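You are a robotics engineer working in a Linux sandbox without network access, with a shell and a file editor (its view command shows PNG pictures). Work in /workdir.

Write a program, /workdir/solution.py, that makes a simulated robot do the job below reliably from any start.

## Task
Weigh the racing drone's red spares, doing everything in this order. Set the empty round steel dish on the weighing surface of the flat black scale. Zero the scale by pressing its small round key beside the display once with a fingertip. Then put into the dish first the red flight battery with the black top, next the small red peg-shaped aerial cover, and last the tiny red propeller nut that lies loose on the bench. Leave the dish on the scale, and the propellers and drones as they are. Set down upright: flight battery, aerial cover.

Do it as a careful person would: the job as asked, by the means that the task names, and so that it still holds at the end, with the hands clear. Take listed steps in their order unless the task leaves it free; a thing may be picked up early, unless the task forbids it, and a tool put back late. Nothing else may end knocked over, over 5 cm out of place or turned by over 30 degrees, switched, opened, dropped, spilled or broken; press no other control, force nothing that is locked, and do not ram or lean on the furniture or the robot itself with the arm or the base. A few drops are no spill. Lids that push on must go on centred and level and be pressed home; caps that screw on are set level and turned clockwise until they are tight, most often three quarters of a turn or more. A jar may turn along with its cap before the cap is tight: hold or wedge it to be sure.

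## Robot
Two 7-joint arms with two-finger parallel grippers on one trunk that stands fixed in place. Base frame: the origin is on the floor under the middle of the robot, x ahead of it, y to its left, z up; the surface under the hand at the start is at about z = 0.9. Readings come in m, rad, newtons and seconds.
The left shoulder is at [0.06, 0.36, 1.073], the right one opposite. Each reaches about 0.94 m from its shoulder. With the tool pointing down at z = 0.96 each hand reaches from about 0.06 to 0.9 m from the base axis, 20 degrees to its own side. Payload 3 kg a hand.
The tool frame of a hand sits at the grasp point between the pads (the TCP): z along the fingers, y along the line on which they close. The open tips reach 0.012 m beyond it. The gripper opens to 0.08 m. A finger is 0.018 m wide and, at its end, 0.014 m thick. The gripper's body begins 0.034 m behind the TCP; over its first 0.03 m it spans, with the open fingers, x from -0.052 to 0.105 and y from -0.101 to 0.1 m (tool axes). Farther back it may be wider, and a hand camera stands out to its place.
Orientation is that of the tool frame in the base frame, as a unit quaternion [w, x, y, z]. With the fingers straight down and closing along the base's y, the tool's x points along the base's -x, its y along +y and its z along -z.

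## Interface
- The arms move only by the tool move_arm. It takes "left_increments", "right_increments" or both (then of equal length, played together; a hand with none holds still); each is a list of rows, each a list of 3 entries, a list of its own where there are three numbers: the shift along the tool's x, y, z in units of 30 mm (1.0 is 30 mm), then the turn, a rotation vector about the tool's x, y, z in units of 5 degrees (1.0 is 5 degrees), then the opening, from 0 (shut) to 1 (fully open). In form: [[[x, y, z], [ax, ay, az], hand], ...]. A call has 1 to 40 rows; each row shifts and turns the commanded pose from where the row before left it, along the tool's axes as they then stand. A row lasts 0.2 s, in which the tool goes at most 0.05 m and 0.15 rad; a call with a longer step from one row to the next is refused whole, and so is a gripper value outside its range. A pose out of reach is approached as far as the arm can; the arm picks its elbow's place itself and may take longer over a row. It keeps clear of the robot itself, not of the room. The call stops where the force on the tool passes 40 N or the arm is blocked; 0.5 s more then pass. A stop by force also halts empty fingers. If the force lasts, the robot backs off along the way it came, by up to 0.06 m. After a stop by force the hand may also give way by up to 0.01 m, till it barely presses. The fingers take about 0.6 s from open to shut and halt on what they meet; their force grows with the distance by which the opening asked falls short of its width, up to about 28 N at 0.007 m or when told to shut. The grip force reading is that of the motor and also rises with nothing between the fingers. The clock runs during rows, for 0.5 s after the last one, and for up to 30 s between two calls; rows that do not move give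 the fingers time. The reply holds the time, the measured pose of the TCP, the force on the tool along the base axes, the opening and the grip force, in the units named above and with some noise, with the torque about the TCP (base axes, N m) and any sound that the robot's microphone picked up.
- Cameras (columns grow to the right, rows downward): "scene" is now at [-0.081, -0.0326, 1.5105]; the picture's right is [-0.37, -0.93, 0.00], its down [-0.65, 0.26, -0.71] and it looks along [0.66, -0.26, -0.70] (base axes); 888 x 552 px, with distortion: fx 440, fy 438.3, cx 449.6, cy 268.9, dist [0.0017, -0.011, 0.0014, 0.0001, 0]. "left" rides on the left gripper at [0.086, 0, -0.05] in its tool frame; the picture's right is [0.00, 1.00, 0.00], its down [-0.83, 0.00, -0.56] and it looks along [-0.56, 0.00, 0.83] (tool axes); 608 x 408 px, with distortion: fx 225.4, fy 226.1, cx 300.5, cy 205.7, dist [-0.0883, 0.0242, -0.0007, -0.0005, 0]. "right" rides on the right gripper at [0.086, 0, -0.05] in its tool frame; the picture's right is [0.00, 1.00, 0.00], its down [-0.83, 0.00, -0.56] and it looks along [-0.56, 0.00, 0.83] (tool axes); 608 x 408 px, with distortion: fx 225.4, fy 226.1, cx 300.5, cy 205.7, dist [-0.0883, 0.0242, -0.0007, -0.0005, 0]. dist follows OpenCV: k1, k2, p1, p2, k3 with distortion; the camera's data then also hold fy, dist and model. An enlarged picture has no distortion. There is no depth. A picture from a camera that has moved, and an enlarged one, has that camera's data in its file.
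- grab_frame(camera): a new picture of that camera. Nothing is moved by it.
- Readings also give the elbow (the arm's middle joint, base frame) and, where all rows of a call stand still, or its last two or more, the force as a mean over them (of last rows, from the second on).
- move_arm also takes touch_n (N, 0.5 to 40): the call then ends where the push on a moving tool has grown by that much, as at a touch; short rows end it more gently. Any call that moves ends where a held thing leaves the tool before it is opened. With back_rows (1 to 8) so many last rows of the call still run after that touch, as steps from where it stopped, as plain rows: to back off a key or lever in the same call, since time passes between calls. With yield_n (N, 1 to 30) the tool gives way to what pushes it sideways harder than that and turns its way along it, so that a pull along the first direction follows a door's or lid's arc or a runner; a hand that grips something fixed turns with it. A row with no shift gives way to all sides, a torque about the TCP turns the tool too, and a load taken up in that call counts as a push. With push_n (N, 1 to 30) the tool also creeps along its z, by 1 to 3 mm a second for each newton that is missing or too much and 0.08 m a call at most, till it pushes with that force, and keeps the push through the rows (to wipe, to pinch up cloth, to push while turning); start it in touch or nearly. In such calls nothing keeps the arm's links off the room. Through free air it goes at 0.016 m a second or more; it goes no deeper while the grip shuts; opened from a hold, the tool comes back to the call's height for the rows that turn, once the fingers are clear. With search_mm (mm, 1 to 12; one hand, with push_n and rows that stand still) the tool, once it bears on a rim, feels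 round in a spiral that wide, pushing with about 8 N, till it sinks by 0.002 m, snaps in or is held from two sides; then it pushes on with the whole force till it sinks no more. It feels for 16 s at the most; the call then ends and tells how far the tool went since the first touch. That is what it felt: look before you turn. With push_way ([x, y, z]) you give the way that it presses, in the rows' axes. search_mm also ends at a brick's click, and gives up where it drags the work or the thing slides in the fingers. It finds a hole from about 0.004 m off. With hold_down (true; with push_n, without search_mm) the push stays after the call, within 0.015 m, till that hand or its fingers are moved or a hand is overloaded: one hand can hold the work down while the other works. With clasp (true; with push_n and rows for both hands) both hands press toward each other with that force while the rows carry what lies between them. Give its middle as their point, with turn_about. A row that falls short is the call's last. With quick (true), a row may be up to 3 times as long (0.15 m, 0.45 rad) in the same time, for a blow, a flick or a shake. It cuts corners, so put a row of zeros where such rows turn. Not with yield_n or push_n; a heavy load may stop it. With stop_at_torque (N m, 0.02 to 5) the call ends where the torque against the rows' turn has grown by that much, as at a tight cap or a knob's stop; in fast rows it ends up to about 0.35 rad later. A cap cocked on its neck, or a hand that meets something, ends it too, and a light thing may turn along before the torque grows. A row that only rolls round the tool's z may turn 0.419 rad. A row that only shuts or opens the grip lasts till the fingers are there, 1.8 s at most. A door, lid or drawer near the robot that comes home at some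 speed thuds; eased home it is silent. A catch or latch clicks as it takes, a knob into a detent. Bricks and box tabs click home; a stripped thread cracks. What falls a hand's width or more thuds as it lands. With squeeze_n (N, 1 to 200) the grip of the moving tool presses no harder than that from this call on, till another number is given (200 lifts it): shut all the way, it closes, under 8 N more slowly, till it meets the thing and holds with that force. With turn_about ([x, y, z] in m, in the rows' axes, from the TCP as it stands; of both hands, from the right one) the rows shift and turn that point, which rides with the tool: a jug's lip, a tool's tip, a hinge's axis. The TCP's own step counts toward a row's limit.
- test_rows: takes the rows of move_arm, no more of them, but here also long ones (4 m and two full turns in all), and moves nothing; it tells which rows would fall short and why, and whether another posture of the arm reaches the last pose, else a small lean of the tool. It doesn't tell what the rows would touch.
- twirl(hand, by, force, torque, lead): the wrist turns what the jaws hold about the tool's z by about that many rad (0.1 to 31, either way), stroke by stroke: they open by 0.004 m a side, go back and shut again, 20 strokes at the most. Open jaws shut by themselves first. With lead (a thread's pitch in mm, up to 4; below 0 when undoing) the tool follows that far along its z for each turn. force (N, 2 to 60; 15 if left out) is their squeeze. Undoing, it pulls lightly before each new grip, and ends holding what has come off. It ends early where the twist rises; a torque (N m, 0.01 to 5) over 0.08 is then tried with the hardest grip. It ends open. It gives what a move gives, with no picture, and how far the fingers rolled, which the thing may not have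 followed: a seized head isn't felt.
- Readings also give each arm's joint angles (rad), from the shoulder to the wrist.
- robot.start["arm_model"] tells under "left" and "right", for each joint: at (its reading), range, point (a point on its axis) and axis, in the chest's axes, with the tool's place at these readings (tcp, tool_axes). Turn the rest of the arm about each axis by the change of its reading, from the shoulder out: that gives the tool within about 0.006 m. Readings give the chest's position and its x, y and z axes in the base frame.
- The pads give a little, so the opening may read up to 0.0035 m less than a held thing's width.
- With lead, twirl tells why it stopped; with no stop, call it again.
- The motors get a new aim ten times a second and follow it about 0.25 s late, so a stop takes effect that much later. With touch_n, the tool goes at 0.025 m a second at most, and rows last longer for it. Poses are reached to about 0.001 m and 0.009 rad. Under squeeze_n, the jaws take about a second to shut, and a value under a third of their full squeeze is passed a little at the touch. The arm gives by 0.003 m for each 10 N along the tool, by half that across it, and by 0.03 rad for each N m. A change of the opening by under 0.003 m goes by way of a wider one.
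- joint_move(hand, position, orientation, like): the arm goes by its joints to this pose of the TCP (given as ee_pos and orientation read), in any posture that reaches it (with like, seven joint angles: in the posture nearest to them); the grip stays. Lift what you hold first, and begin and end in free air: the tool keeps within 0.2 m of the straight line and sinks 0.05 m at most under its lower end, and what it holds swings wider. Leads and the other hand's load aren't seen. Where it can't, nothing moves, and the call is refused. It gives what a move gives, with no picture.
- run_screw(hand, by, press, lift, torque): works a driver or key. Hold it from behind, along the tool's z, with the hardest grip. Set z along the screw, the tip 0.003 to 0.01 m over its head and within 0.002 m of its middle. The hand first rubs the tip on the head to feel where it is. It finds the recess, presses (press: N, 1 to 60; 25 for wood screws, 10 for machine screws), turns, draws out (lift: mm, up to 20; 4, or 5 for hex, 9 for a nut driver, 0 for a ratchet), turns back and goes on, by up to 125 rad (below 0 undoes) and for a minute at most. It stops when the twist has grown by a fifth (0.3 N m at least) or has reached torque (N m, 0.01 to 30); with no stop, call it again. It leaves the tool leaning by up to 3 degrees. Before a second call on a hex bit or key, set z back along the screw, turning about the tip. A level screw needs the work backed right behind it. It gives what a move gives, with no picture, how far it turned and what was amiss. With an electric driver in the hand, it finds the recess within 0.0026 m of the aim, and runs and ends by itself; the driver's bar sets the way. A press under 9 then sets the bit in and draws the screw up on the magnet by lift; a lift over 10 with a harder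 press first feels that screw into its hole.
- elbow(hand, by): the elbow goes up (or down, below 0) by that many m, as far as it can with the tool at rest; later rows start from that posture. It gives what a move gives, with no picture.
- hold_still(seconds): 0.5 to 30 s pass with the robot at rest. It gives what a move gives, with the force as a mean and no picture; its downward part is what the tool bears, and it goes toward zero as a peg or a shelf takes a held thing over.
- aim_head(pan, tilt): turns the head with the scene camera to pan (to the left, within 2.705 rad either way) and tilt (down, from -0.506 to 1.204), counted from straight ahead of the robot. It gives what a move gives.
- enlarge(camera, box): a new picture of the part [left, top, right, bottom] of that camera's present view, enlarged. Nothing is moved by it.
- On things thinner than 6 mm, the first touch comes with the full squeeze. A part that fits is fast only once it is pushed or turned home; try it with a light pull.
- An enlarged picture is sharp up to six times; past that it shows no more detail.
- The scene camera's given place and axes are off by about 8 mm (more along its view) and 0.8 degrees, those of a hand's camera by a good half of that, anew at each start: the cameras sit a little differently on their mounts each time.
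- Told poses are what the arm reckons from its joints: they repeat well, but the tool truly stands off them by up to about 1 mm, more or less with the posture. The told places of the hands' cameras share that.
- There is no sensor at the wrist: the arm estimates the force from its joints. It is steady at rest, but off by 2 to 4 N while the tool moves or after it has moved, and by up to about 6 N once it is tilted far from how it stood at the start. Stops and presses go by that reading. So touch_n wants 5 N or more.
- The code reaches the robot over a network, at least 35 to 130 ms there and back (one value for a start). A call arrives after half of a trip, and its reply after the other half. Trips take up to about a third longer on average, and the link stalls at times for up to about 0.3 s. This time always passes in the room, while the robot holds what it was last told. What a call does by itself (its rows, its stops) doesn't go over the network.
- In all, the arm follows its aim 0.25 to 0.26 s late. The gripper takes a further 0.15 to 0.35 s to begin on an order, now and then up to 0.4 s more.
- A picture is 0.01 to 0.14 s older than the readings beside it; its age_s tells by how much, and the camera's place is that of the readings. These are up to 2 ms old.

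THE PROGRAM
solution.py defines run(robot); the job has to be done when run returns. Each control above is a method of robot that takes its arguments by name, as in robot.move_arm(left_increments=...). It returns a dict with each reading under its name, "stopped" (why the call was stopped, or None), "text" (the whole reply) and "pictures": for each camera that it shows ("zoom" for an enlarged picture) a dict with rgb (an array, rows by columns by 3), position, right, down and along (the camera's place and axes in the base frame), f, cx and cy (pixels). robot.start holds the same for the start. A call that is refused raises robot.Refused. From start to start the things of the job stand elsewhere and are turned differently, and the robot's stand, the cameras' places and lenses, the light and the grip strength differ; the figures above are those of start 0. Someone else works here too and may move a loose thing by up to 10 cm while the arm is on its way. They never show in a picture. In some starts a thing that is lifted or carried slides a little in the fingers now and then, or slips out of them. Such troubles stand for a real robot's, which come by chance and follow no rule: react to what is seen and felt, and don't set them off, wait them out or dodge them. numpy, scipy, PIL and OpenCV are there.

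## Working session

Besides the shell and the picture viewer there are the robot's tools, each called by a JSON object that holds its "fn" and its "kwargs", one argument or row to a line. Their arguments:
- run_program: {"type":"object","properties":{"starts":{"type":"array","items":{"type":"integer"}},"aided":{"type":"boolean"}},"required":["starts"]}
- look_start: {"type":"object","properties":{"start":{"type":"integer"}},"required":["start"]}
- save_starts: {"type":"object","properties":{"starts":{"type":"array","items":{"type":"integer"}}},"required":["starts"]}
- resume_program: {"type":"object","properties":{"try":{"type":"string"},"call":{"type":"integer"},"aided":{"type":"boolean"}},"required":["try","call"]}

Start 0 reads:
time: 0.0
left_ee_pos: [0.5216, -0.0022, 1.2543]
left_orientation: [0.0, 0.0, 1.0, 0.0]
left_wrist_force: [0.0, 0.0, 0.0]
left_torque: [0.0, 0.0, 0.0]
left_finger_gap: 0.08
left_gripper_force: 0.0
left_joint angles: [0.567, 0.105, 0.106, 1.466, -0.01, 1.571, 0.672]
left_elbow: [0.1519, 0.2908, 1.3789]
right_ee_pos: [0.6943, -0.3598, 1.1665]
right_orientation: [0.0, 0.0, 1.0, 0.0]
right_wrist_force: [0.0, 0.0, 0.0]
right_torque: [0.0, 0.0, 0.0]
right_finger_gap: 0.08
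right_gripper_force: 0.2
right_joint angles: [-0.007, 0.236, 0.009, 1.517, -0.002, 1.389, 0.002]
right_elbow: [0.2139, -0.3599, 1.3609]
chest position: [-0.0, 0.0001, 1.0729]
chest axes: [[1.0, 0.0, 0.0], [0.0, 1.0, 0.0], [0.0, 0.0, 1.0]]
head pan, tilt: [-0.374, 0.777]
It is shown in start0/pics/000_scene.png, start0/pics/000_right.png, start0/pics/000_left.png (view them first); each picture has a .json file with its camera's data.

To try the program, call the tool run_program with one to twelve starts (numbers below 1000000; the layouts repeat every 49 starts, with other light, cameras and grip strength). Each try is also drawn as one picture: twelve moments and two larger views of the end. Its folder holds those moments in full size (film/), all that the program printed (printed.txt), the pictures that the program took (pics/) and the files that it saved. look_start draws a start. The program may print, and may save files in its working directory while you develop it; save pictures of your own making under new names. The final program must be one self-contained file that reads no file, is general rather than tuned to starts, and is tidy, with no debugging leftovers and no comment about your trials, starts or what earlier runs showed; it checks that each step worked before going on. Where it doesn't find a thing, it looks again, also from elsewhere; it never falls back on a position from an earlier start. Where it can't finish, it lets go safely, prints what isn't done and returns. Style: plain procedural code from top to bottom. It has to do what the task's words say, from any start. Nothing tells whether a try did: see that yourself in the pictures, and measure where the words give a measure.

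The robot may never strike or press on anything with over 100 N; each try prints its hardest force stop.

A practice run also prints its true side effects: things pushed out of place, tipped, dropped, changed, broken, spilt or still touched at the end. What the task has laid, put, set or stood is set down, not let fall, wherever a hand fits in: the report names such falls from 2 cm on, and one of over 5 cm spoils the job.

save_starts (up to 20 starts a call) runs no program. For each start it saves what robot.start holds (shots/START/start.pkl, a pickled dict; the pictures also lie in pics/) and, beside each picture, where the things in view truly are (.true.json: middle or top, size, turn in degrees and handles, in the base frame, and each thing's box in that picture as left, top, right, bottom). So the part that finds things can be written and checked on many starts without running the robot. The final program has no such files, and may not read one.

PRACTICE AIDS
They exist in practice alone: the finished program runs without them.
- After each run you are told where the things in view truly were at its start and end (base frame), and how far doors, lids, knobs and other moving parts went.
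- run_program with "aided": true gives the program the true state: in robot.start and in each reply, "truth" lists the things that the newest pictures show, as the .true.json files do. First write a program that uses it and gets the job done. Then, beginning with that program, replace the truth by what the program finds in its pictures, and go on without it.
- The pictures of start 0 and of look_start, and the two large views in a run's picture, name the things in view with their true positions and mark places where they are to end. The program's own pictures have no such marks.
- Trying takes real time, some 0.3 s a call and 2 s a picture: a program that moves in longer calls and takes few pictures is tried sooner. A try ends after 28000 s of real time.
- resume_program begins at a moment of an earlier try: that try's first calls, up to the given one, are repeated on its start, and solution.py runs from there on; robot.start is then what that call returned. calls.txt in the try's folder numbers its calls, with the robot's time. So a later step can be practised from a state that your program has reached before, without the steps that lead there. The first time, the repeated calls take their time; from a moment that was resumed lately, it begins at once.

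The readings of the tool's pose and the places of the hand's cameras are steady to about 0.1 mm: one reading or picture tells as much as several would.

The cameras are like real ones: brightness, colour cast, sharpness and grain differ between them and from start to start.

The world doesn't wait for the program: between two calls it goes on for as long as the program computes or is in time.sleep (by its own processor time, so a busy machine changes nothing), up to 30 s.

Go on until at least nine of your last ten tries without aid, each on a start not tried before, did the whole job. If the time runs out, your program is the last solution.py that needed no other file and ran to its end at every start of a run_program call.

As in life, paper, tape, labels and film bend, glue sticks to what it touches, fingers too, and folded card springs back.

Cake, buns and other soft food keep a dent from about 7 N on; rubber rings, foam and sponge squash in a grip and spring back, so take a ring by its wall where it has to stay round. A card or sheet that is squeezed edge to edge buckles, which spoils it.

```bash
cd /workdir; ls -laR . | head -50; cat start0/pics/*.json; nproc; python3 -V; pip list 2>/dev/null
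```

```text
.:
total 16
drwxr-xr-x  4 agent agent 4096 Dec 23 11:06 .
drwxr-xr-x 22 root  root  4096 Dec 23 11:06 ..
drwxr-xr-x  2 agent agent 4096 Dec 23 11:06 pics
drwxr-xr-x  3 agent agent 4096 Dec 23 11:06 start0

./pics:
total 8
drwxr-xr-x 2 agent agent 4096 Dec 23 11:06 .
drwxr-xr-x 4 agent agent 4096 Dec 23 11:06 ..

./start0:
total 12
drwxr-xr-x 3 agent agent 4096 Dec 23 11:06 .
drwxr-xr-x 4 agent agent 4096 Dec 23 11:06 ..
drwxr-xr-x 2 agent agent 4096 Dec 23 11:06 pics

./start0/pics:
total 1476
drwxr-xr-x 2 agent agent   4096 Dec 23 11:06 .
drwxr-xr-x 3 agent agent   4096 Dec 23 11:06 ..
-rw-r--r-- 1 agent agent    276 Jan  1  1970 000_left.json
-rw-r--r-- 1 agent agent 401028 Jan  1  1970 000_left.png
-rw-r--r-- 1 agent agent    276 Jan  1  1970 000_right.json
-rw-r--r-- 1 agent agent 399797 Jan  1  1970 000_right.png
-rw-r--r-- 1 agent agent    275 Jan  1  1970 000_scene.json
-rw-r--r-- 1 agent agent 687762 Jan  1  1970 000_scene.png
{"position": [0.4361, -0.0021, 1.3059], "right": [-0.0008, 1.0, 0.0016], "down": [0.8264, -0.0001, 0.5632], "along": [0.5632, 0.0018, -0.8264], "f": 225.4, "cx": 300.5, "cy": 205.7, "fy": 226.1, "dist": [-0.0883, 0.0242, -0.0007, -0.0005, 0], "model": "radial", "age_s": 0.04}{"position": [0.6082, -0.3586, 1.2163], "right": [-0.0005, 1.0, 0.0021], "down": [0.8258, -0.0008, 0.5641], "along": [0.5641, 0.002, -0.8258], "f": 225.4, "cx": 300.5, "cy": 205.7, "fy": 226.1, "dist": [-0.0883, 0.0242, -0.0007, -0.0005, 0], "model": "radial", "age_s": 0.047}{"position": [-0.081, -0.0326, 1.5105], "right": [-0.3655, -0.9308, 0.0], "down": [-0.652, 0.256, -0.7137], "along": [0.6643, -0.2609, -0.7004], "f": 440.0, "cx": 449.6, "cy": 268.9, "fy": 438.3, "dist": [0.0017, -0.011, 0.0014, 0.0001, 0], "model": "radial", "age_s": 0.051}2
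Python 3.13.15
```

View /workdir/start0/pics/000_scene.png

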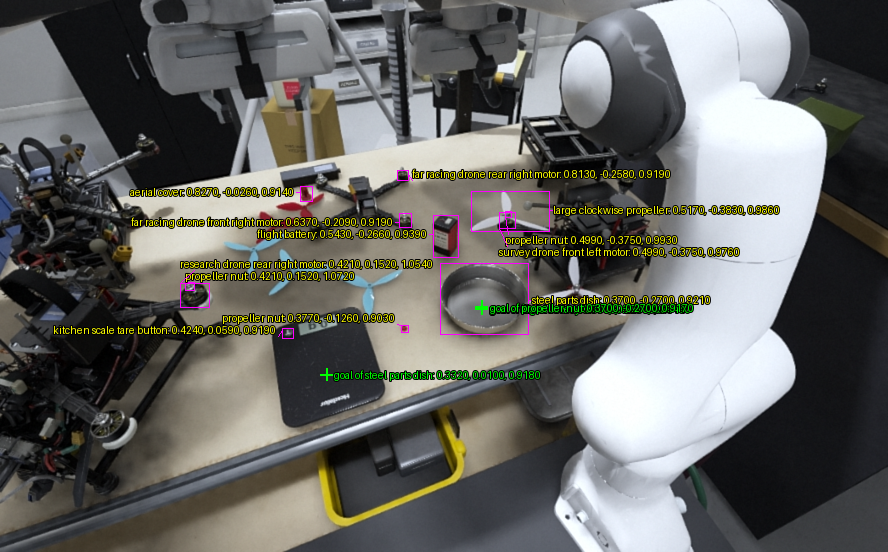

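View /workdir/start0/pics/000_right.png

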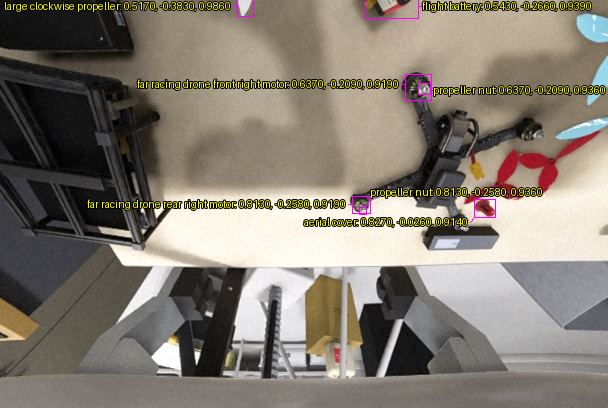

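View /workdir/start0/pics/000_left.png

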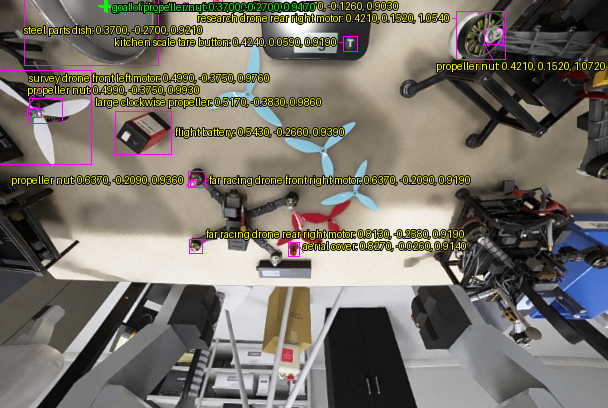

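{"fn": "save_starts", "kwargs": {
  "starts": [0,1,2,3,4,5,6,7,8,9,10,11,12,13,14,15,16,17,18,19]
}}

```text
shots/0: start.pkl, pics/000_scene.true.json, pics/000_right.true.json, pics/000_left.true.json
shots/1: start.pkl, pics/000_scene.true.json, pics/000_right.true.json, pics/000_left.true.json
start 2: the simulator could not run this start; take another
shots/3: start.pkl, pics/000_scene.true.json, pics/000_right.true.json, pics/000_left.true.json
shots/4: start.pkl, pics/000_scene.true.json, pics/000_right.true.json, pics/000_left.true.json
shots/5: start.pkl, pics/000_scene.true.json, pics/000_right.true.json, pics/000_left.true.json
shots/6: start.pkl, pics/000_scene.true.json, pics/000_right.true.json, pics/000_left.true.json
shots/7: start.pkl, pics/000_scene.true.json, pics/000_right.true.json, pics/000_left.true.json
shots/8: start.pkl, pics/000_scene.true.json, pics/000_right.true.json, pics/000_left.true.json
shots/9: start.pkl, pics/000_scene.true.json, pics/000_right.true.json, pics/000_left.true.json
shots/10: start.pkl, pics/000_scene.true.json, pics/000_right.true.json, pics/000_left.true.json
shots/11: start.pkl, pics/000_scene.true.json, pics/000_right.true.json, pics/000_left.true.json
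shots/12: start.pkl, pics/000_scene.true.json, pics/000_right.true.json, pics/000_left.true.json
shots/13: start.pkl, pics/000_scene.true.json, pics/000_right.true.json, pics/000_left.true.json
shots/14: start.pkl, pics/000_scene.true.json, pics/000_right.true.json, pics/000_left.true.json
shots/15: start.pkl, pics/000_scene.true.json, pics/000_right.true.json, pics/000_left.true.json
shots/16: start.pkl, pics/000_scene.true.json, pics/000_right.true.json, pics/000_left.true.json
shots/17: start.pkl, pics/000_scene.true.json, pics/000_right.true.json, pics/000_left.true.json
shots/18: start.pkl, pics/000_scene.true.json, pics/000_right.true.json, pics/000_left.true.json
shots/19: start.pkl, pics/000_scene.true.json, pics/000_right.true.json, pics/000_left.true.json
```

```bash
cd /workdir; ls -R shots/0; cat shots/0/pics/000_scene.true.json; echo; python3 -c "
import pickle
d=pickle.load(open('shots/0/start.pkl','rb'))
for k,v in d.items():
    if k=='pictures':
        for c,p in v.items(): print(c,{a:(b.shape if a=='rgb' else b) for a,b in p.items()})
    else: print(k,repr(v))
import cv2,scipy,numpy;print(cv2.__version__,scipy.__version__,numpy.__version__)
"; python3 -c "import matplotlib"; python3 -c "import sklearn"; python3 -c "import torch"; free -g; which gcc g++
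```

```text
shots/0:
pics
start.pkl

shots/0/pics:
000_left.json
000_left.png
000_left.true.json
000_right.json
000_right.png
000_right.true.json
000_scene.json
000_scene.png
000_scene.true.json
{"time_s": 0.0, "things": [{"name": "steel parts dish", "centre": [0.37, -0.27, 0.921], "size": [0.15, 0.146, 0.042], "yaw": -90.0, "tilt": 0, "foot_top_z": [0.9, 0.942], "box": [440, 263, 528, 334]}, {"name": "kitchen scale pan", "top": [0.332, 0.01, 0.918], "size": [0.126, 0.11], "yaw": 90.0}, {"name": "kitchen scale tare button", "centre": [0.424, 0.059, 0.919], "handles": [[0.424, 0.059, 0.921]], "moves": "slides", "axis": [0.0, 0.0, -1.0], "now": -0.0, "shut_open": [0.0, 0.002], "box": [282, 328, 293, 338]}, {"name": "flight battery", "centre": [0.543, -0.266, 0.939], "size": [0.039, 0.042, 0.079], "yaw": -139.0, "tilt": 0, "foot_top_z": [0.9, 0.979], "box": [433, 215, 458, 257]}, {"name": "dish", "top": [0.37, -0.27, 0.914], "size": [0.094, 0.094], "yaw": -90.0}, {"name": "aerial cover", "centre": [0.827, -0.026, 0.914], "size": [0.026, 0.026, 0.029], "yaw": -90.0, "tilt": 0, "foot_top_z": [0.9, 0.929], "box": [300, 186, 312, 201]}, {"name": "propeller nut", "centre": [0.377, -0.126, 0.903], "size": [0.012, 0.01, 0.007], "yaw": -90.0, "tilt": 0, "foot_top_z": [0.9, 0.907], "box": [401, 325, 408, 332]}, {"name": "propeller nut", "centre": [0.421, 0.152, 1.072], "size": [0.012, 0.01, 0.007], "yaw": -90.0, "tilt": 0, "foot_top_z": [1.068, 1.075], "box": [185, 282, 194, 290]}, {"name": "propeller nut", "centre": [0.499, -0.375, 0.993], "size": [0.012, 0.01, 0.007], "yaw": -90.0, "tilt": 0, "foot_top_z": [0.989, 0.996], "box": [505, 211, 511, 217]}, {"name": "large clockwise propeller", "centre": [0.517, -0.383, 0.986], "size": [0.128, 0.146, 0.007], "yaw": -22.0, "tilt": 0, "foot_top_z":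 [0.982, 0.989], "box": [471, 191, 549, 231]}, {"name": "research drone rear right motor", "centre": [0.421, 0.152, 1.054], "handles": [[0.421, 0.152, 1.053]], "moves": "turns", "axis": [0.0, 0.0, 1.0], "pivot": [0.421, 0.152, 1.043], "now": -0.0, "shut_open": [0.0, 360.0], "box": [180, 283, 209, 307]}, {"name": "survey drone front left motor", "centre": [0.499, -0.375, 0.976], "handles": [[0.499, -0.375, 0.975]], "moves": "turns", "axis": [0.0, 0.0, 1.0], "pivot": [0.499, -0.375, 0.966], "now": 0.0, "shut_open": [0.0, 360.0], "box": [499, 212, 515, 228]}, {"name": "propeller nut", "centre": [0.813, -0.258, 0.936], "size": [0.012, 0.01, 0.007], "yaw": -90.0, "tilt": 0, "foot_top_z": [0.932, 0.939]}, {"name": "propeller nut", "centre": [0.637, -0.209, 0.936], "size": [0.012, 0.01, 0.007], "yaw": -90.0, "tilt": 0, "foot_top_z": [0.932, 0.939]}, {"name": "far racing drone rear right motor", "centre": [0.813, -0.258, 0.919], "handles": [[0.813, -0.258, 0.918]], "moves": "turns", "axis": [0.0, 0.0, 1.0], "pivot": [0.813, -0.258, 0.909], "now": -0.0, "shut_open": [0.0, 360.0], "box": [397, 170, 408, 180]}, {"name": "far racing drone front right motor", "centre": [0.637, -0.209, 0.919], "handles": [[0.637, -0.209, 0.918]], "moves": "turns", "axis": [0.0, 0.0, 1.0], "pivot": [0.637, -0.209, 0.909], "now": -0.0, "shut_open": [0.0, 360.0], "box": [399, 213, 411, 227]}]}
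stopped None
text 'time: 0.0\nleft_ee_pos: [0.5216, -0.0022, 1.2543]\nleft_orientation: [0.0, 0.0, 1.0, 0.0]\nleft_wrist_force: [0.0, 0.0, 0.0]\nleft_torque: [0.0, 0.0, 0.0]\nleft_finger_gap: 0.08\nleft_gripper_force: 0.0\nleft_joint angles: [0.567, 0.105, 0.106, 1.466, -0.01, 1.571, 0.672]\nleft_elbow: [0.1519, 0.2908, 1.3789]\nright_ee_pos: [0.6943, -0.3598, 1.1665]\nright_orientation: [0.0, 0.0, 1.0, 0.0]\nright_wrist_force: [0.0, 0.0, 0.0]\nright_torque: [0.0, 0.0, 0.0]\nright_finger_gap: 0.08\nright_gripper_force: 0.2\nright_joint angles: [-0.007, 0.236, 0.009, 1.517, -0.002, 1.389, 0.002]\nright_elbow: [0.2139, -0.3599, 1.3609]\nchest position: [-0.0, 0.0001, 1.0729]\nchest axes: [[1.0, 0.0, 0.0], [0.0, 1.0, 0.0], [0.0, 0.0, 1.0]]\nhead pan, tilt: [-0.374, 0.777]'
time 0.0
left_ee_pos [0.5216, -0.0022, 1.2543]
left_orientation [0.0, 0.0, 1.0, 0.0]
left_wrist_force [0.0, 0.0, 0.0]
left_torque [0.0, 0.0, 0.0]
left_finger_gap 0.08
left_gripper_force 0.0
left_joint angles [0.567, 0.105, 0.106, 1.466, -0.01, 1.571, 0.672]
left_elbow [0.1519, 0.2908, 1.3789]
right_ee_pos [0.6943, -0.3598, 1.1665]
right_orientation [0.0, 0.0, 1.0, 0.0]
right_wrist_force [0.0, 0.0, 0.0]
right_torque [0.0, 0.0, 0.0]
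right_finger_gap 0.08
right_gripper_force 0.2
right_joint angles [-0.007, 0.236, 0.009, 1.517, -0.002, 1.389, 0.002]
right_elbow [0.2139, -0.3599, 1.3609]
chest position [-0.0, 0.0001, 1.0729]
chest axes [[1.0, 0.0, 0.0], [0.0, 1.0, 0.0], [0.0, 0.0, 1.0]]
head pan, tilt [-0.374, 0.777]
scene {'position': array([-0.081 , -0.0326,  1.5105]), 'right': array([-0.3655, -0.9308,  0.    ]), 'down': array([-0.652 ,  0.256 , -0.7137]), 'along': array([ 0.6643, -0.2609, -0.7004]), 'f': 440.0, 'cx': 449.6, 'cy': 268.9, 'fy': 438.3, 'dist': array([ 0.0017, -0.011 ,  0.0014,  0.0001,  0.    ]), 'model': 'radial', 'age_s': 0.051, 'rgb': (552, 888, 3)}
right {'position': array([ 0.6082, -0.3586,  1.2163]), 'right': array([-5.0e-04,  1.0e+00,  2.1e-03]), 'down': array([ 8.258e-01, -8.000e-04,  5.641e-01]), 'along': array([ 0.5641,  0.002 , -0.8258]), 'f': 225.4, 'cx': 300.5, 'cy': 205.7, 'fy': 226.1, 'dist': array([-0.0883,  0.0242, -0.0007, -0.0005,  0.    ]), 'model': 'radial', 'age_s': 0.047, 'rgb': (408, 608, 3)}
left {'position': array([ 0.4361, -0.0021,  1.3059]), 'right': array([-8.0e-04,  1.0e+00,  1.6e-03]), 'down': array([ 8.264e-01, -1.000e-04,  5.632e-01]), 'along': array([ 0.5632,  0.0018, -0.8264]), 'f': 225.4, 'cx': 300.5, 'cy': 205.7, 'fy': 226.1, 'dist': array([-0.0883,  0.0242, -0.0007, -0.0005,  0.    ]), 'model': 'radial', 'age_s': 0.04, 'rgb': (408, 608, 3)}
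arm_model {'left': {'at': [0.56706, 0.10437, 0.10612, 1.46677, -0.011, 1.57097, 0.67248], 'range': [[-2.86234, 2.86234], [-1.72788, 1.72788], [-2.86234, 2.86234], [0.10472, 3.03687], [-2.86234, 2.86234], [-0.57596, 3.12414], [-3.64774, 2.07694]], 'point': [[0.06, 0.36, 0.0], [0.06, 0.36, 0.0], [0.0878, 0.3423, 0.3143], [0.1519, 0.2911, 0.3057], [0.4528, 0.0526, 0.3883], [0.4528, 0.0526, 0.3883], [0.5216, -0.0023, 0.2814]], 'axis': [[0.0, 0.0, -1.0], [0.5372, 0.8434, 0.0], [-0.0878, 0.056, -0.9946], [0.6231, 0.7821, -0.011], [-0.7822, 0.6231, -0.0003], [0.6231, 0.7822, -0.0001], [0.0, 0.0001, 1.0]], 'slides': [False, False, False, False, False, False, False], 'tcp': [0.5216, -0.0023, 0.1814], 'tool_axes': [[-1.0, 0.0001, 0.0], [0.0001, 1.0, -0.0001], [0.0, -0.0001, -1.0]]}, 'right': {'at': [-0.00768, 0.23492, 0.0089, 1.51617, -0.00157, 1.38981, 0.0014], 'range': [[-2.86234, 2.86234], [-1.72788, 1.72788], [-2.86234, 2.86234], [0.10472, 3.03687], [-2.86234, 2.86234], [-0.57596, 3.12414], [-3.64774, 2.07694]], 'point': [[0.06, -0.36, 0.0], [0.06, -0.36, 0.0], [0.1335, -0.3606, 0.3073], [0.2138, -0.3605, 0.2881], [0.6063, -0.3601, 0.3005], [0.6063, -0.3601, 0.3005], [0.6944, -0.36, 0.1935]], 'axis': [[0.0, 0.0, 1.0], [0.0077, 1.0, 0.0], [0.2327, -0.0018, 0.9725], [-0.0009, 1.0, 0.0021], [0.9838, 0.0013, -0.1792], [-0.0012, 1.0, 0.0006], [0.0008, 0.0006, -1.0]], 'slides': [False, False, False, False, False, False, False], 'tcp': [0.6945, -0.3599, 0.0935], 'tool_axes': [[-1.0, 0.0002, -0.0008], [0.0002, 1.0, 0.0006], [0.0008, 0.0006, -1.0]]}}
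4.12.0 1.16.1 2.3.5
               total        used        free      shared  buff/cache   available
Mem:               3           0           3           0           0           3
Swap:              0           0           0Traceback (most recent call last):
  File "<string>", line 1, in <module>
    import matplotlib
ModuleNotFoundError: No module named 'matplotlib'
Traceback (most recent call last):
  File "<string>", line 1, in <module>
    import sklearn
ModuleNotFoundError: No module named 'sklearn'
Traceback (most recent call last):
  File "<string>", line 1, in <module>
    import torch
ModuleNotFoundError: No module named 'torch'
which: no gcc in (/usr/local/sbin:/usr/local/bin:/usr/sbin:/usr/bin:/sbin:/bin)
which: no g++ in (/usr/local/sbin:/usr/local/bin:/usr/sbin:/usr/bin:/sbin:/bin)
```

```bash
cd /workdir; mkdir -p dev tmp; cat > dev/summ.py <<'E'
import json,glob,pickle,os,sys
for s in sorted(int(x) for x in os.listdir('shots')):
    if not os.path.exists(f'shots/{s}/start.pkl'): continue
    d=pickle.load(open(f'shots/{s}/start.pkl','rb'))
    T={}
    for c in ['scene','left','right']:
        for t in json.load(open(f'shots/{s}/pics/000_{c}.true.json'))['things']:
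            n=t['name']
            if n=='propeller nut' and t['centre'][2]>T.get('steel parts dish',{'centre':[0,0,.92]})['centre'][2]: continue
            T.setdefault(n,t)
    print(s,'L',d['left_ee_pos'],'R',d['right_ee_pos'],'head',d['head pan, tilt'],d['pictures']['scene']['position'],d['pictures']['scene']['f'],d['pictures']['scene']['rgb'].shape,d['pictures']['left']['f'],d['pictures']['left']['rgb'].shape,d['chest position'])
    print('    ',' | '.join(f"{n[-7:]} {T[n].get('centre',T[n].get('top'))} {T[n].get('yaw','')}" for n in ['steel parts dish','kitchen scale pan','kitchen scale tare button','flight battery','aerial cover','propeller nut'] if n in T))
    print('    ',[T[n].get('size') for n in ['steel parts dish','kitchen scale pan','flight battery','aerial cover','propeller nut'] if n in T])
E
python3 dev/summ.py
cat > dev/mont.py <<'E'
import sys,cv2,numpy as np
out=sys.argv[1];cols=int(sys.argv[2]);w=int(sys.argv[3]);fs=sys.argv[4:]
ims=[]
for f in fs:
    im=cv2.imread(f); h=int(w*im.shape[0]/im.shape[1]); im=cv2.resize(im,(w,h),interpolation=cv2.INTER_AREA if w<im.shape[1] else cv2.INTER_CUBIC)
    cv2.putText(im,f[-34:],(3,14),0,0.45,(0,255,255),1); ims.append(im)
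H=max(i.shape[0] for i in ims)
ims=[np.pad(i,((0,H-i.shape[0]),(0,0),(0,0))) for i in ims]
while len(ims)%cols: ims.append(ims[0]*0)
cv2.imwrite(out,np.vstack([np.hstack(ims[i:i+cols]) for i in range(0,len(ims),cols)]))
E
python3 dev/mont.py tmp/a.png 3 660 shots/{1,3,4,5,6,7,8,9,10}/pics/000_scene.png
```

```text
0 L [0.5216, -0.0022, 1.2543] R [0.6943, -0.3598, 1.1665] head [-0.374, 0.777] [-0.081  -0.0326  1.5105] 440.0 (552, 888, 3) 225.4 (408, 608, 3) [-0.0, 0.0001, 1.0729]
     ts dish [0.37, -0.27, 0.921] -90.0 | ale pan [0.332, 0.01, 0.918] 90.0 |  button [0.424, 0.059, 0.919]  | battery [0.543, -0.266, 0.939] -139.0 | l cover [0.827, -0.026, 0.914] -90.0 | ler nut [0.377, -0.126, 0.903] -90.0
     [[0.15, 0.146, 0.042], [0.126, 0.11], [0.039, 0.042, 0.079], [0.026, 0.026, 0.029], [0.012, 0.01, 0.007]]
1 L [0.5523, 0.193, 1.2435] R [0.4651, -0.2985, 1.2334] head [-0.456, 0.895] [-0.0901 -0.0362  1.5002] 380.9 (552, 888, 3) 225.4 (408, 608, 3) [-0.0, -0.0, 1.0731]
     ts dish [0.383, -0.182, 0.921] -178.0 | ale pan [0.382, 0.06, 0.918] 90.0 |  button [0.474, 0.109, 0.919]  | battery [0.605, -0.189, 0.939] 28.0 | l cover [0.877, 0.024, 0.914] -90.0 | ler nut [0.427, -0.076, 0.903] -90.0
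     [[0.15, 0.146, 0.042], [0.126, 0.11], [0.039, 0.042, 0.079], [0.026, 0.026, 0.029], [0.012, 0.01, 0.007]]
3 L [0.5842, 0.197, 1.2589] R [0.5169, -0.2014, 1.2024] head [-0.082, 0.813] [-0.0771 -0.0072  1.5071] 427.6 (552, 888, 3) 225.4 (408, 608, 3) [-0.0001, 0.0001, 1.073]
     ts dish [0.419, -0.131, 0.921] 171.0 | ale pan [0.432, 0.11, 0.918] 90.0 |  button [0.524, 0.158, 0.919]  | battery [0.653, -0.2, 0.939] 148.0 | l cover [0.927, 0.073, 0.914] -90.0 | ler nut [0.477, -0.026, 0.903] -90.0
     [[0.15, 0.146, 0.042], [0.126, 0.11], [0.039, 0.042, 0.079], [0.026, 0.026, 0.029], [0.012, 0.01, 0.007]]
4 L [0.5401, 0.0757, 1.2628] R [0.6938, -0.3602, 1.167] head [0.056, 0.674] [-0.0701  0.0053  1.5198] 391.5 (552, 888, 3) 225.4 (408, 608, 3) [-0.0001, -0.0001, 1.073]
     ts dish [0.37, -0.22, 0.921] -90.0 | ale pan [0.332, 0.06, 0.918] 90.0 |  button [0.424, 0.109, 0.919]  | battery [0.535, -0.259, 0.939] 69.0 | l cover [0.827, 0.024, 0.914] -90.0 | ler nut [0.377, -0.076, 0.903] -90.0
     [[0.15, 0.146, 0.042], [0.126, 0.11], [0.039, 0.042, 0.079], [0.026, 0.026, 0.029], [0.012, 0.01, 0.007]]
5 L [0.5478, 0.0847, 1.2208] R [0.694, -0.3604, 1.1665] head [-0.208, 0.67] [-0.0717 -0.0194  1.5202] 395.2 (552, 888, 3) 225.4 (408, 608, 3) [0.0001, 0.0, 1.0729]
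     ts dish [0.37, -0.22, 0.921] -90.0 | ale pan [0.332, 0.06, 0.918] 90.0 |  button [0.424, 0.109, 0.919]  | battery [0.492, -0.231, 0.939] -68.0 | l cover [0.827, 0.024, 0.914] -90.0 | ler nut [0.377, -0.076, 0.903] -90.0
     [[0.15, 0.146, 0.042], [0.126, 0.11], [0.039, 0.042, 0.079], [0.026, 0.026, 0.029], [0.012, 0.01, 0.007]]
6 L [0.604, 0.1111, 1.1638] R [0.4026, -0.3488, 1.2437] head [-0.063, 0.759] [-0.0741 -0.0056  1.5119] 390.4 (552, 888, 3) 225.4 (408, 608, 3) [0.0, -0.0001, 1.073]
     ts dish [0.42, -0.27, 0.921] -90.0 | ale pan [0.382, 0.01, 0.918] 90.0 |  button [0.474, 0.058, 0.919]  | battery [0.621, -0.276, 0.939] 132.0 | l cover [0.877, -0.027, 0.914] -90.0 | ler nut [0.434, -0.16, 0.903] 150.0
     [[0.15, 0.146, 0.042], [0.126, 0.11], [0.039, 0.042, 0.079], [0.026, 0.026, 0.029], [0.012, 0.01, 0.007]]
7 L [0.5442, 0.1184, 1.228] R [0.6944, -0.3598, 1.1664] head [-0.049, 0.656] [-0.0692 -0.0046  1.5215] 384.3 (552, 888, 3) 225.4 (408, 608, 3) [-0.0, 0.0, 1.073]
     ts dish [0.37, -0.22, 0.921] -90.0 | ale pan [0.332, 0.06, 0.918] 90.0 |  button [0.424, 0.109, 0.919]  | battery [0.533, -0.243, 0.939] 124.0 | l cover [0.827, 0.024, 0.914] -90.0 | ler nut [0.377, -0.076, 0.903] -90.0
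     [[0.15, 0.146, 0.042], [0.126, 0.11], [0.039, 0.042, 0.079], [0.026, 0.026, 0.029], [0.012, 0.01, 0.007]]
8 L [0.6114, 0.0498, 1.2143] R [0.4797, -0.4601, 1.2278] head [-0.021, 0.723] [-0.0722 -0.0019  1.5153] 366.9 (552, 888, 3) 225.4 (408, 608, 3) [0.0, 0.0, 1.073]
     ts dish [0.42, -0.27, 0.921] -90.0 | ale pan [0.382, 0.01, 0.918] 90.0 |  button [0.474, 0.058, 0.919]  | battery [0.563, -0.284, 0.939] 116.0 | l cover [0.877, -0.027, 0.914] -90.0 | ler nut [0.427, -0.126, 0.903] -90.0
     [[0.15, 0.146, 0.042], [0.126, 0.11], [0.039, 0.042, 0.079], [0.026, 0.026, 0.029], [0.012, 0.01, 0.007]]
9 L [0.5113, 0.0991, 1.2167] R [0.5772, -0.314, 1.2087] head [-0.119, 0.609] [-0.0679 -0.0115  1.526 ] 416.1 (552, 888, 3) 225.4 (408, 608, 3) [-0.0, -0.0, 1.0732]
     ts dish [0.42, -0.22, 0.921] -90.0 | ale pan [0.382, 0.06, 0.918] 90.0 |  button [0.474, 0.109, 0.919]  | battery [0.555, -0.222, 0.939] 21.0 | l cover [0.877, 0.024, 0.914] -90.0 | ler nut [0.427, -0.076, 0.903] -90.0
     [[0.15, 0.146, 0.042], [0.126, 0.11], [0.039, 0.042, 0.079], [0.026, 0.026, 0.029], [0.012, 0.01, 0.007]]
10 L [0.3344, 0.0306, 1.1604] R [0.6944, -0.36, 1.1665] head [0.138, 0.829] [-0.0785  0.0118  1.5058] 388.1 (552, 888, 3) 225.4 (408, 608, 3) [0.0001, 0.0001, 1.0731]
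     ts dish [0.37, -0.22, 0.921] -90.0 | ale pan [0.332, 0.06, 0.918] 90.0 |  button [0.424, 0.109, 0.919]  | battery [0.527, -0.234, 0.939] 42.0 | l cover [0.827, 0.024, 0.914] -90.0 | ler nut [0.377, -0.076, 0.903] -90.0
     [[0.15, 0.146, 0.042], [0.126, 0.11], [0.039, 0.042, 0.079], [0.026, 0.026, 0.029], [0.012, 0.01, 0.007]]
11 L [0.5484, 0.1274, 1.2348] R [0.4796, -0.3685, 1.2151] head [-0.244, 0.778] [-0.0775 -0.0216  1.5102] 393.8 (552, 888, 3) 225.4 (408, 608, 3) [-0.0, 0.0001, 1.0731]
     ts dish [0.42, -0.22, 0.921] -90.0 | ale pan [0.382, 0.06, 0.918] 90.0 |  button [0.474, 0.109, 0.919]  | battery [0.561, -0.192, 0.939] 24.0 | l cover [0.877, 0.024, 0.914] -90.0 | ler nut [0.427, -0.076, 0.903] -90.0
     [[0.15, 0.146, 0.042], [0.126, 0.11], [0.039, 0.042, 0.079], [0.026, 0.026, 0.029], [0.012, 0.01, 0.007]]
12 L [0.5353, 0.0882, 1.2403] R [0.4839, -0.3383, 1.171] head [0.145, 0.721] [-0.073   0.0133  1.5155] 443.4 (552, 888, 3) 225.4 (408, 608, 3) [-0.0001, -0.0001, 1.073]
     ts dish [0.47, -0.22, 0.921] -90.0 | ale pan [0.432, 0.06, 0.918] 90.0 |  button [0.524, 0.109, 0.919]  | battery [0.598, -0.185, 0.939] -156.0 | l cover [0.927, 0.024, 0.914] -90.0 | ler nut [0.477, -0.076, 0.903] -90.0
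     [[0.15, 0.146, 0.042], [0.126, 0.11], [0.039, 0.042, 0.079], [0.026, 0.026, 0.029], [0.012, 0.01, 0.007]]
13 L [0.333, 0.0443, 1.1589] R [0.528, -0.3773, 1.2612] head [-0.208, 0.688] [-0.0725 -0.0193  1.5185] 442.7 (552, 888, 3) 225.4 (408, 608, 3) [0.0002, 0.0, 1.073]
     ts dish [0.42, -0.22, 0.921] -90.0 | ale pan [0.382, 0.06, 0.918] 90.0 |  button [0.474, 0.108, 0.919]  | battery [0.6, -0.237, 0.939] 90.0 | l cover [0.877, 0.023, 0.914] -90.0 | ler nut [0.427, -0.076, 0.903] -90.0
     [[0.15, 0.146, 0.042], [0.126, 0.11], [0.039, 0.042, 0.079], [0.026, 0.026, 0.029], [0.012, 0.01, 0.007]]
14 L [0.6165, 0.2743, 1.2601] R [0.5245, -0.2069, 1.1907] head [-0.086, 0.658] [-0.0695 -0.008   1.5214] 362.6 (552, 888, 3) 225.4 (408, 608, 3) [0.0001, -0.0001, 1.0731]
     ts dish [0.47, -0.17, 0.921] -90.0 | ale pan [0.432, 0.11, 0.918] 90.0 |  button [0.524, 0.158, 0.919]  | battery [0.653, -0.136, 0.939] -26.0 | l cover [0.927, 0.073, 0.914] -90.0 | ler nut [0.477, -0.026, 0.903] -90.0
     [[0.15, 0.146, 0.042], [0.126, 0.11], [0.039, 0.042, 0.079], [0.026, 0.026, 0.029], [0.012, 0.01, 0.007]]
15 L [0.6115, 0.1851, 1.2139] R [0.5179, -0.3399, 1.1885] head [0.166, 0.578] [-0.0675  0.0161  1.5291] 371.7 (552, 888, 3) 225.4 (408, 608, 3) [-0.0001, -0.0, 1.0731]
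     ts dish [0.47, -0.22, 0.921] -90.0 | ale pan [0.432, 0.06, 0.918] 90.0 |  button [0.524, 0.109, 0.919]  | battery [0.616, -0.175, 0.939] -89.0 | l cover [0.927, 0.024, 0.914] -90.0 | ler nut [0.477, -0.076, 0.903] -90.0
     [[0.15, 0.146, 0.042], [0.126, 0.11], [0.039, 0.042, 0.079], [0.026, 0.026, 0.029], [0.012, 0.01, 0.007]]
16 L [0.6548, 0.2397, 1.2434] R [0.5222, -0.2379, 1.2386] head [-0.293, 0.897] [-0.0853 -0.0238  1.5   ] 365.8 (552, 888, 3) 225.4 (408, 608, 3) [-0.0001, 0.0, 1.0729]
     ts dish [0.47, -0.17, 0.921] -90.0 | ale pan [0.432, 0.11, 0.918] 90.0 |  button [0.524, 0.158, 0.919]  | battery [0.589, -0.181, 0.939] 168.0 | l cover [0.927, 0.073, 0.914] -90.0 | ler nut [0.477, -0.026, 0.903] -90.0
     [[0.15, 0.146, 0.042], [0.126, 0.11], [0.039, 0.042, 0.079], [0.026, 0.026, 0.029], [0.012, 0.01, 0.007]]
17 L [0.4788, 0.0751, 1.2416] R [0.5634, -0.3178, 1.2132] head [-0.178, 0.703] [-0.0727 -0.0164  1.517 ] 465.6 (552, 888, 3) 225.4 (408, 608, 3) [0.0, 0.0002, 1.0731]
     ts dish [0.388, -0.217, 0.921] 3.0 | ale pan [0.382, 0.06, 0.918] 90.0 |  button [0.474, 0.108, 0.919]  | battery [0.563, -0.218, 0.939] 146.0 | l cover [0.877, 0.023, 0.914] -90.0 | ler nut [0.427, -0.076, 0.903] -90.0
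     [[0.15, 0.146, 0.042], [0.126, 0.11], [0.039, 0.042, 0.079], [0.026, 0.026, 0.029], [0.012, 0.01, 0.007]]
18 L [0.5053, 0.1165, 1.2224] R [0.4344, -0.3496, 1.2508] head [0.058, 0.679] [-0.0703  0.0054  1.5194] 417.9 (552, 888, 3) 225.4 (408, 608, 3) [0.0, -0.0, 1.073]
     ts dish [0.42, -0.22, 0.921] -90.0 | ale pan [0.382, 0.06, 0.918] 90.0 |  button [0.474, 0.109, 0.919]  | battery [0.586, -0.264, 0.939] 143.0 | l cover [0.877, 0.024, 0.914] -90.0 | ler nut [0.427, -0.076, 0.903] -90.0
     [[0.15, 0.146, 0.042], [0.126, 0.11], [0.039, 0.042, 0.079], [0.026, 0.026, 0.029], [0.012, 0.01, 0.007]]
19 L [0.638, 0.1567, 1.1635] R [0.5505, -0.3377, 1.1678] head [0.106, 0.726] [-0.0727  0.0098  1.515 ] 399.1 (552, 888, 3) 225.4 (408, 608, 3) [0.0, 0.0001, 1.073]
     ts dish [0.42, -0.22, 0.921] -90.0 | ale pan [0.382, 0.06, 0.918] 90.0 |  button [0.474, 0.108, 0.919]  | battery [0.593, -0.171, 0.939] 65.0 | l cover [0.877, 0.023, 0.914] -90.0 | ler nut [0.427, -0.076, 0.903] -90.0
     [[0.15, 0.146, 0.042], [0.126, 0.11], [0.039, 0.042, 0.079], [0.026, 0.026, 0.029], [0.012, 0.01, 0.007]]
```

View /workdir/tmp/a.png

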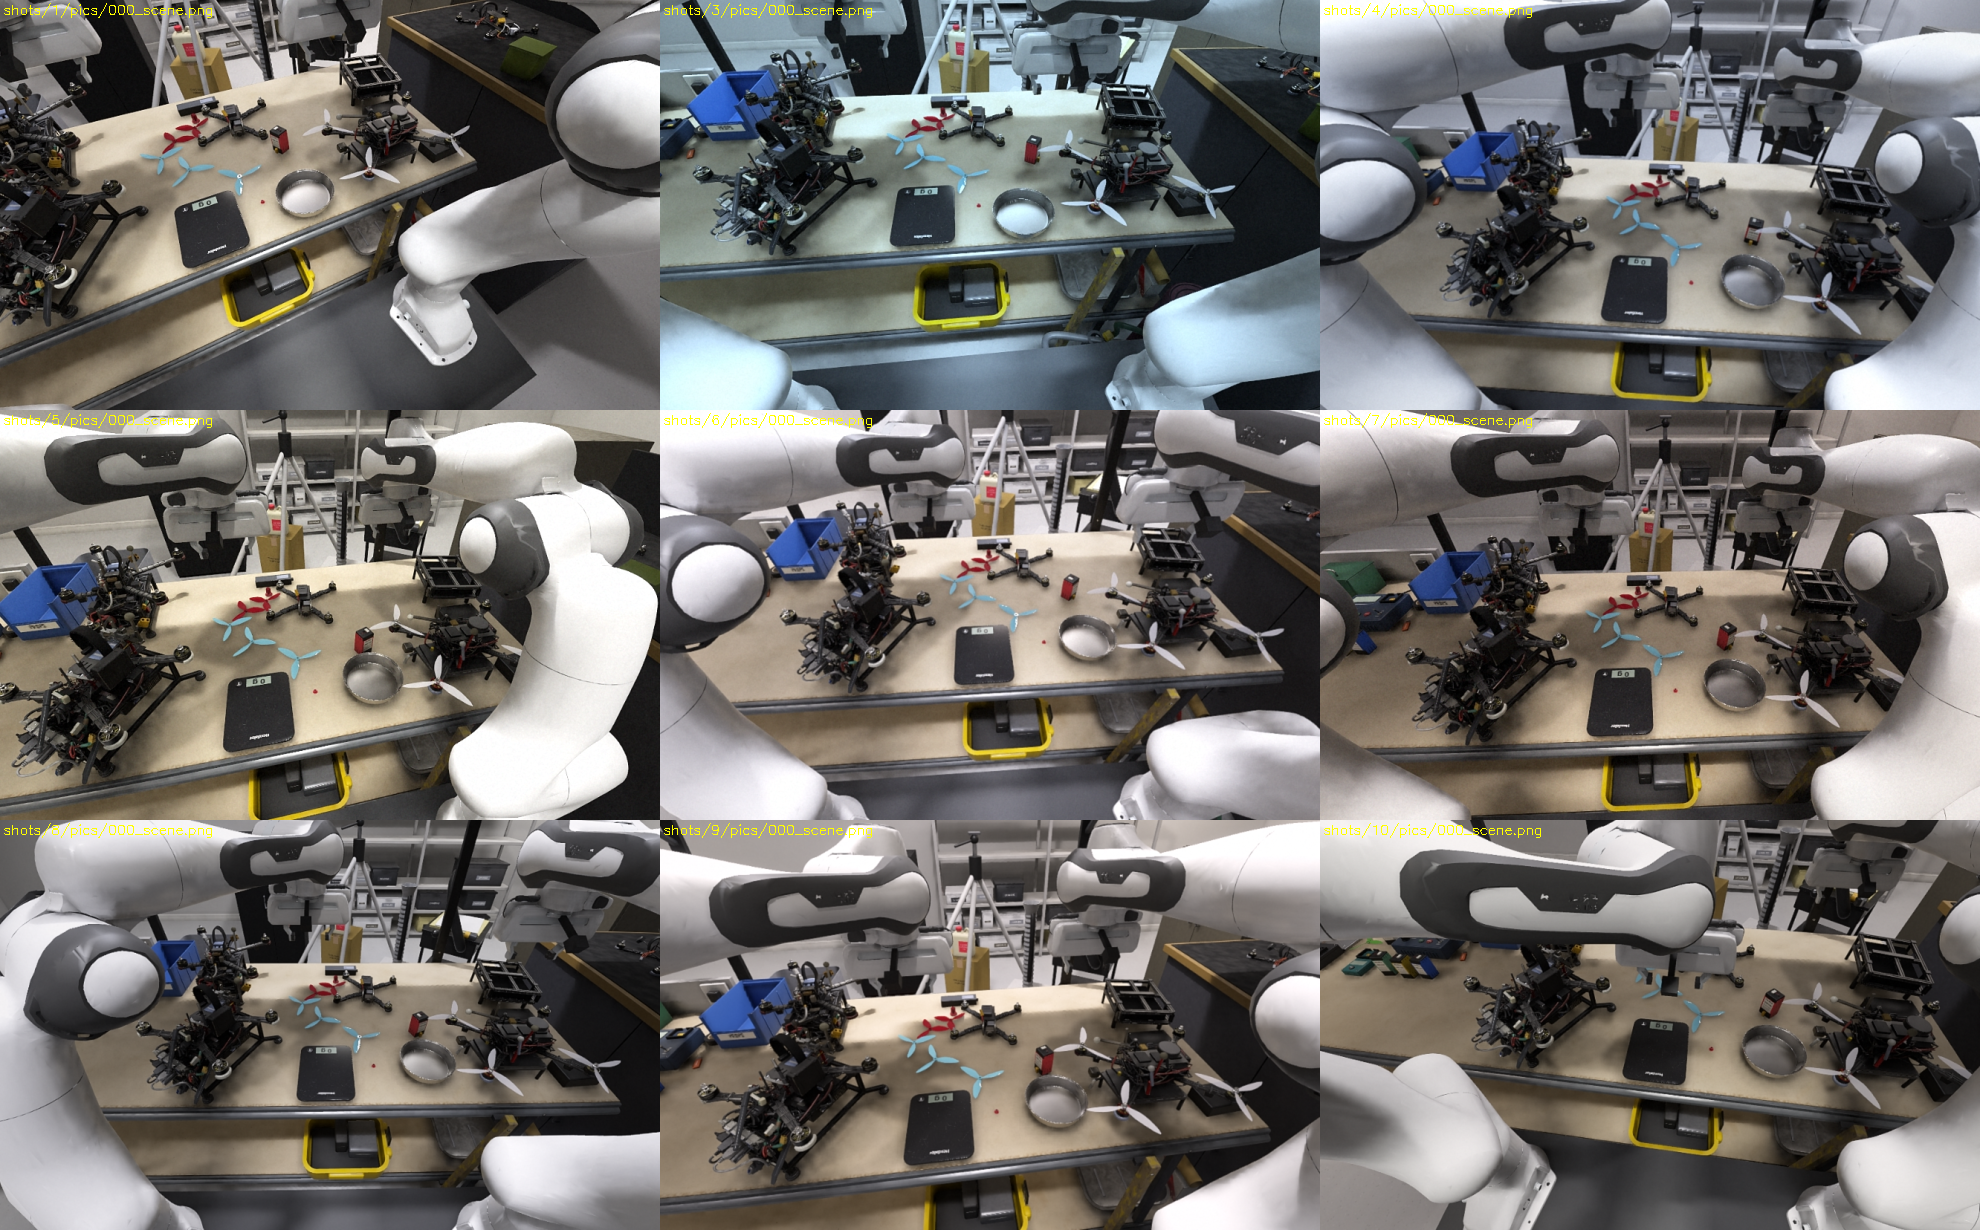

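{"fn": "save_starts", "kwargs": {
  "starts": [20,21,22,23,24,25,26,27,28,29,30,31,32,33,34,35,36,37,38,39]
}}

```text
shots/20: start.pkl, pics/000_scene.true.json, pics/000_right.true.json, pics/000_left.true.json
shots/21: start.pkl, pics/000_scene.true.json, pics/000_right.true.json, pics/000_left.true.json
shots/22: start.pkl, pics/000_scene.true.json, pics/000_right.true.json, pics/000_left.true.json
shots/23: start.pkl, pics/000_scene.true.json, pics/000_right.true.json, pics/000_left.true.json
shots/24: start.pkl, pics/000_scene.true.json, pics/000_right.true.json, pics/000_left.true.json
shots/25: start.pkl, pics/000_scene.true.json, pics/000_right.true.json, pics/000_left.true.json
shots/26: start.pkl, pics/000_scene.true.json, pics/000_right.true.json, pics/000_left.true.json
shots/27: start.pkl, pics/000_scene.true.json, pics/000_right.true.json, pics/000_left.true.json
shots/28: start.pkl, pics/000_scene.true.json, pics/000_right.true.json, pics/000_left.true.json
shots/29: start.pkl, pics/000_scene.true.json, pics/000_right.true.json, pics/000_left.true.json
start 30: the simulator could not run this start; take another
shots/31: start.pkl, pics/000_scene.true.json, pics/000_right.true.json, pics/000_left.true.json
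shots/32: start.pkl, pics/000_scene.true.json, pics/000_right.true.json, pics/000_left.true.json
start 33: the simulator could not run this start; take another
shots/34: start.pkl, pics/000_scene.true.json, pics/000_right.true.json, pics/000_left.true.json
shots/35: start.pkl, pics/000_scene.true.json, pics/000_right.true.json, pics/000_left.true.json
shots/36: start.pkl, pics/000_scene.true.json, pics/000_right.true.json, pics/000_left.true.json
shots/37: start.pkl, pics/000_scene.true.json, pics/000_right.true.json, pics/000_left.true.json
shots/38: start.pkl, pics/000_scene.true.json, pics/000_right.true.json, pics/000_left.true.json
shots/39: start.pkl, pics/000_scene.true.json, pics/000_right.true.json, pics/000_left.true.json
```

{"fn": "save_starts", "kwargs": {
  "starts": [40,41,42,43,44,45,46,47,48,49,51,61]
}}

```text
shots/40: start.pkl, pics/000_scene.true.json, pics/000_right.true.json, pics/000_left.true.json
shots/41: start.pkl, pics/000_scene.true.json, pics/000_right.true.json, pics/000_left.true.json
shots/42: start.pkl, pics/000_scene.true.json, pics/000_right.true.json, pics/000_left.true.json
shots/43: start.pkl, pics/000_scene.true.json, pics/000_right.true.json, pics/000_left.true.json
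shots/44: start.pkl, pics/000_scene.true.json, pics/000_right.true.json, pics/000_left.true.json
shots/45: start.pkl, pics/000_scene.true.json, pics/000_right.true.json, pics/000_left.true.json
shots/46: start.pkl, pics/000_scene.true.json, pics/000_right.true.json, pics/000_left.true.json
shots/47: start.pkl, pics/000_scene.true.json, pics/000_right.true.json, pics/000_left.true.json
shots/48: start.pkl, pics/000_scene.true.json, pics/000_right.true.json, pics/000_left.true.json
shots/49: start.pkl, pics/000_scene.true.json, pics/000_right.true.json, pics/000_left.true.json
shots/51: start.pkl, pics/000_scene.true.json, pics/000_right.true.json, pics/000_left.true.json
shots/61: start.pkl, pics/000_scene.true.json, pics/000_right.true.json, pics/000_left.true.json
```

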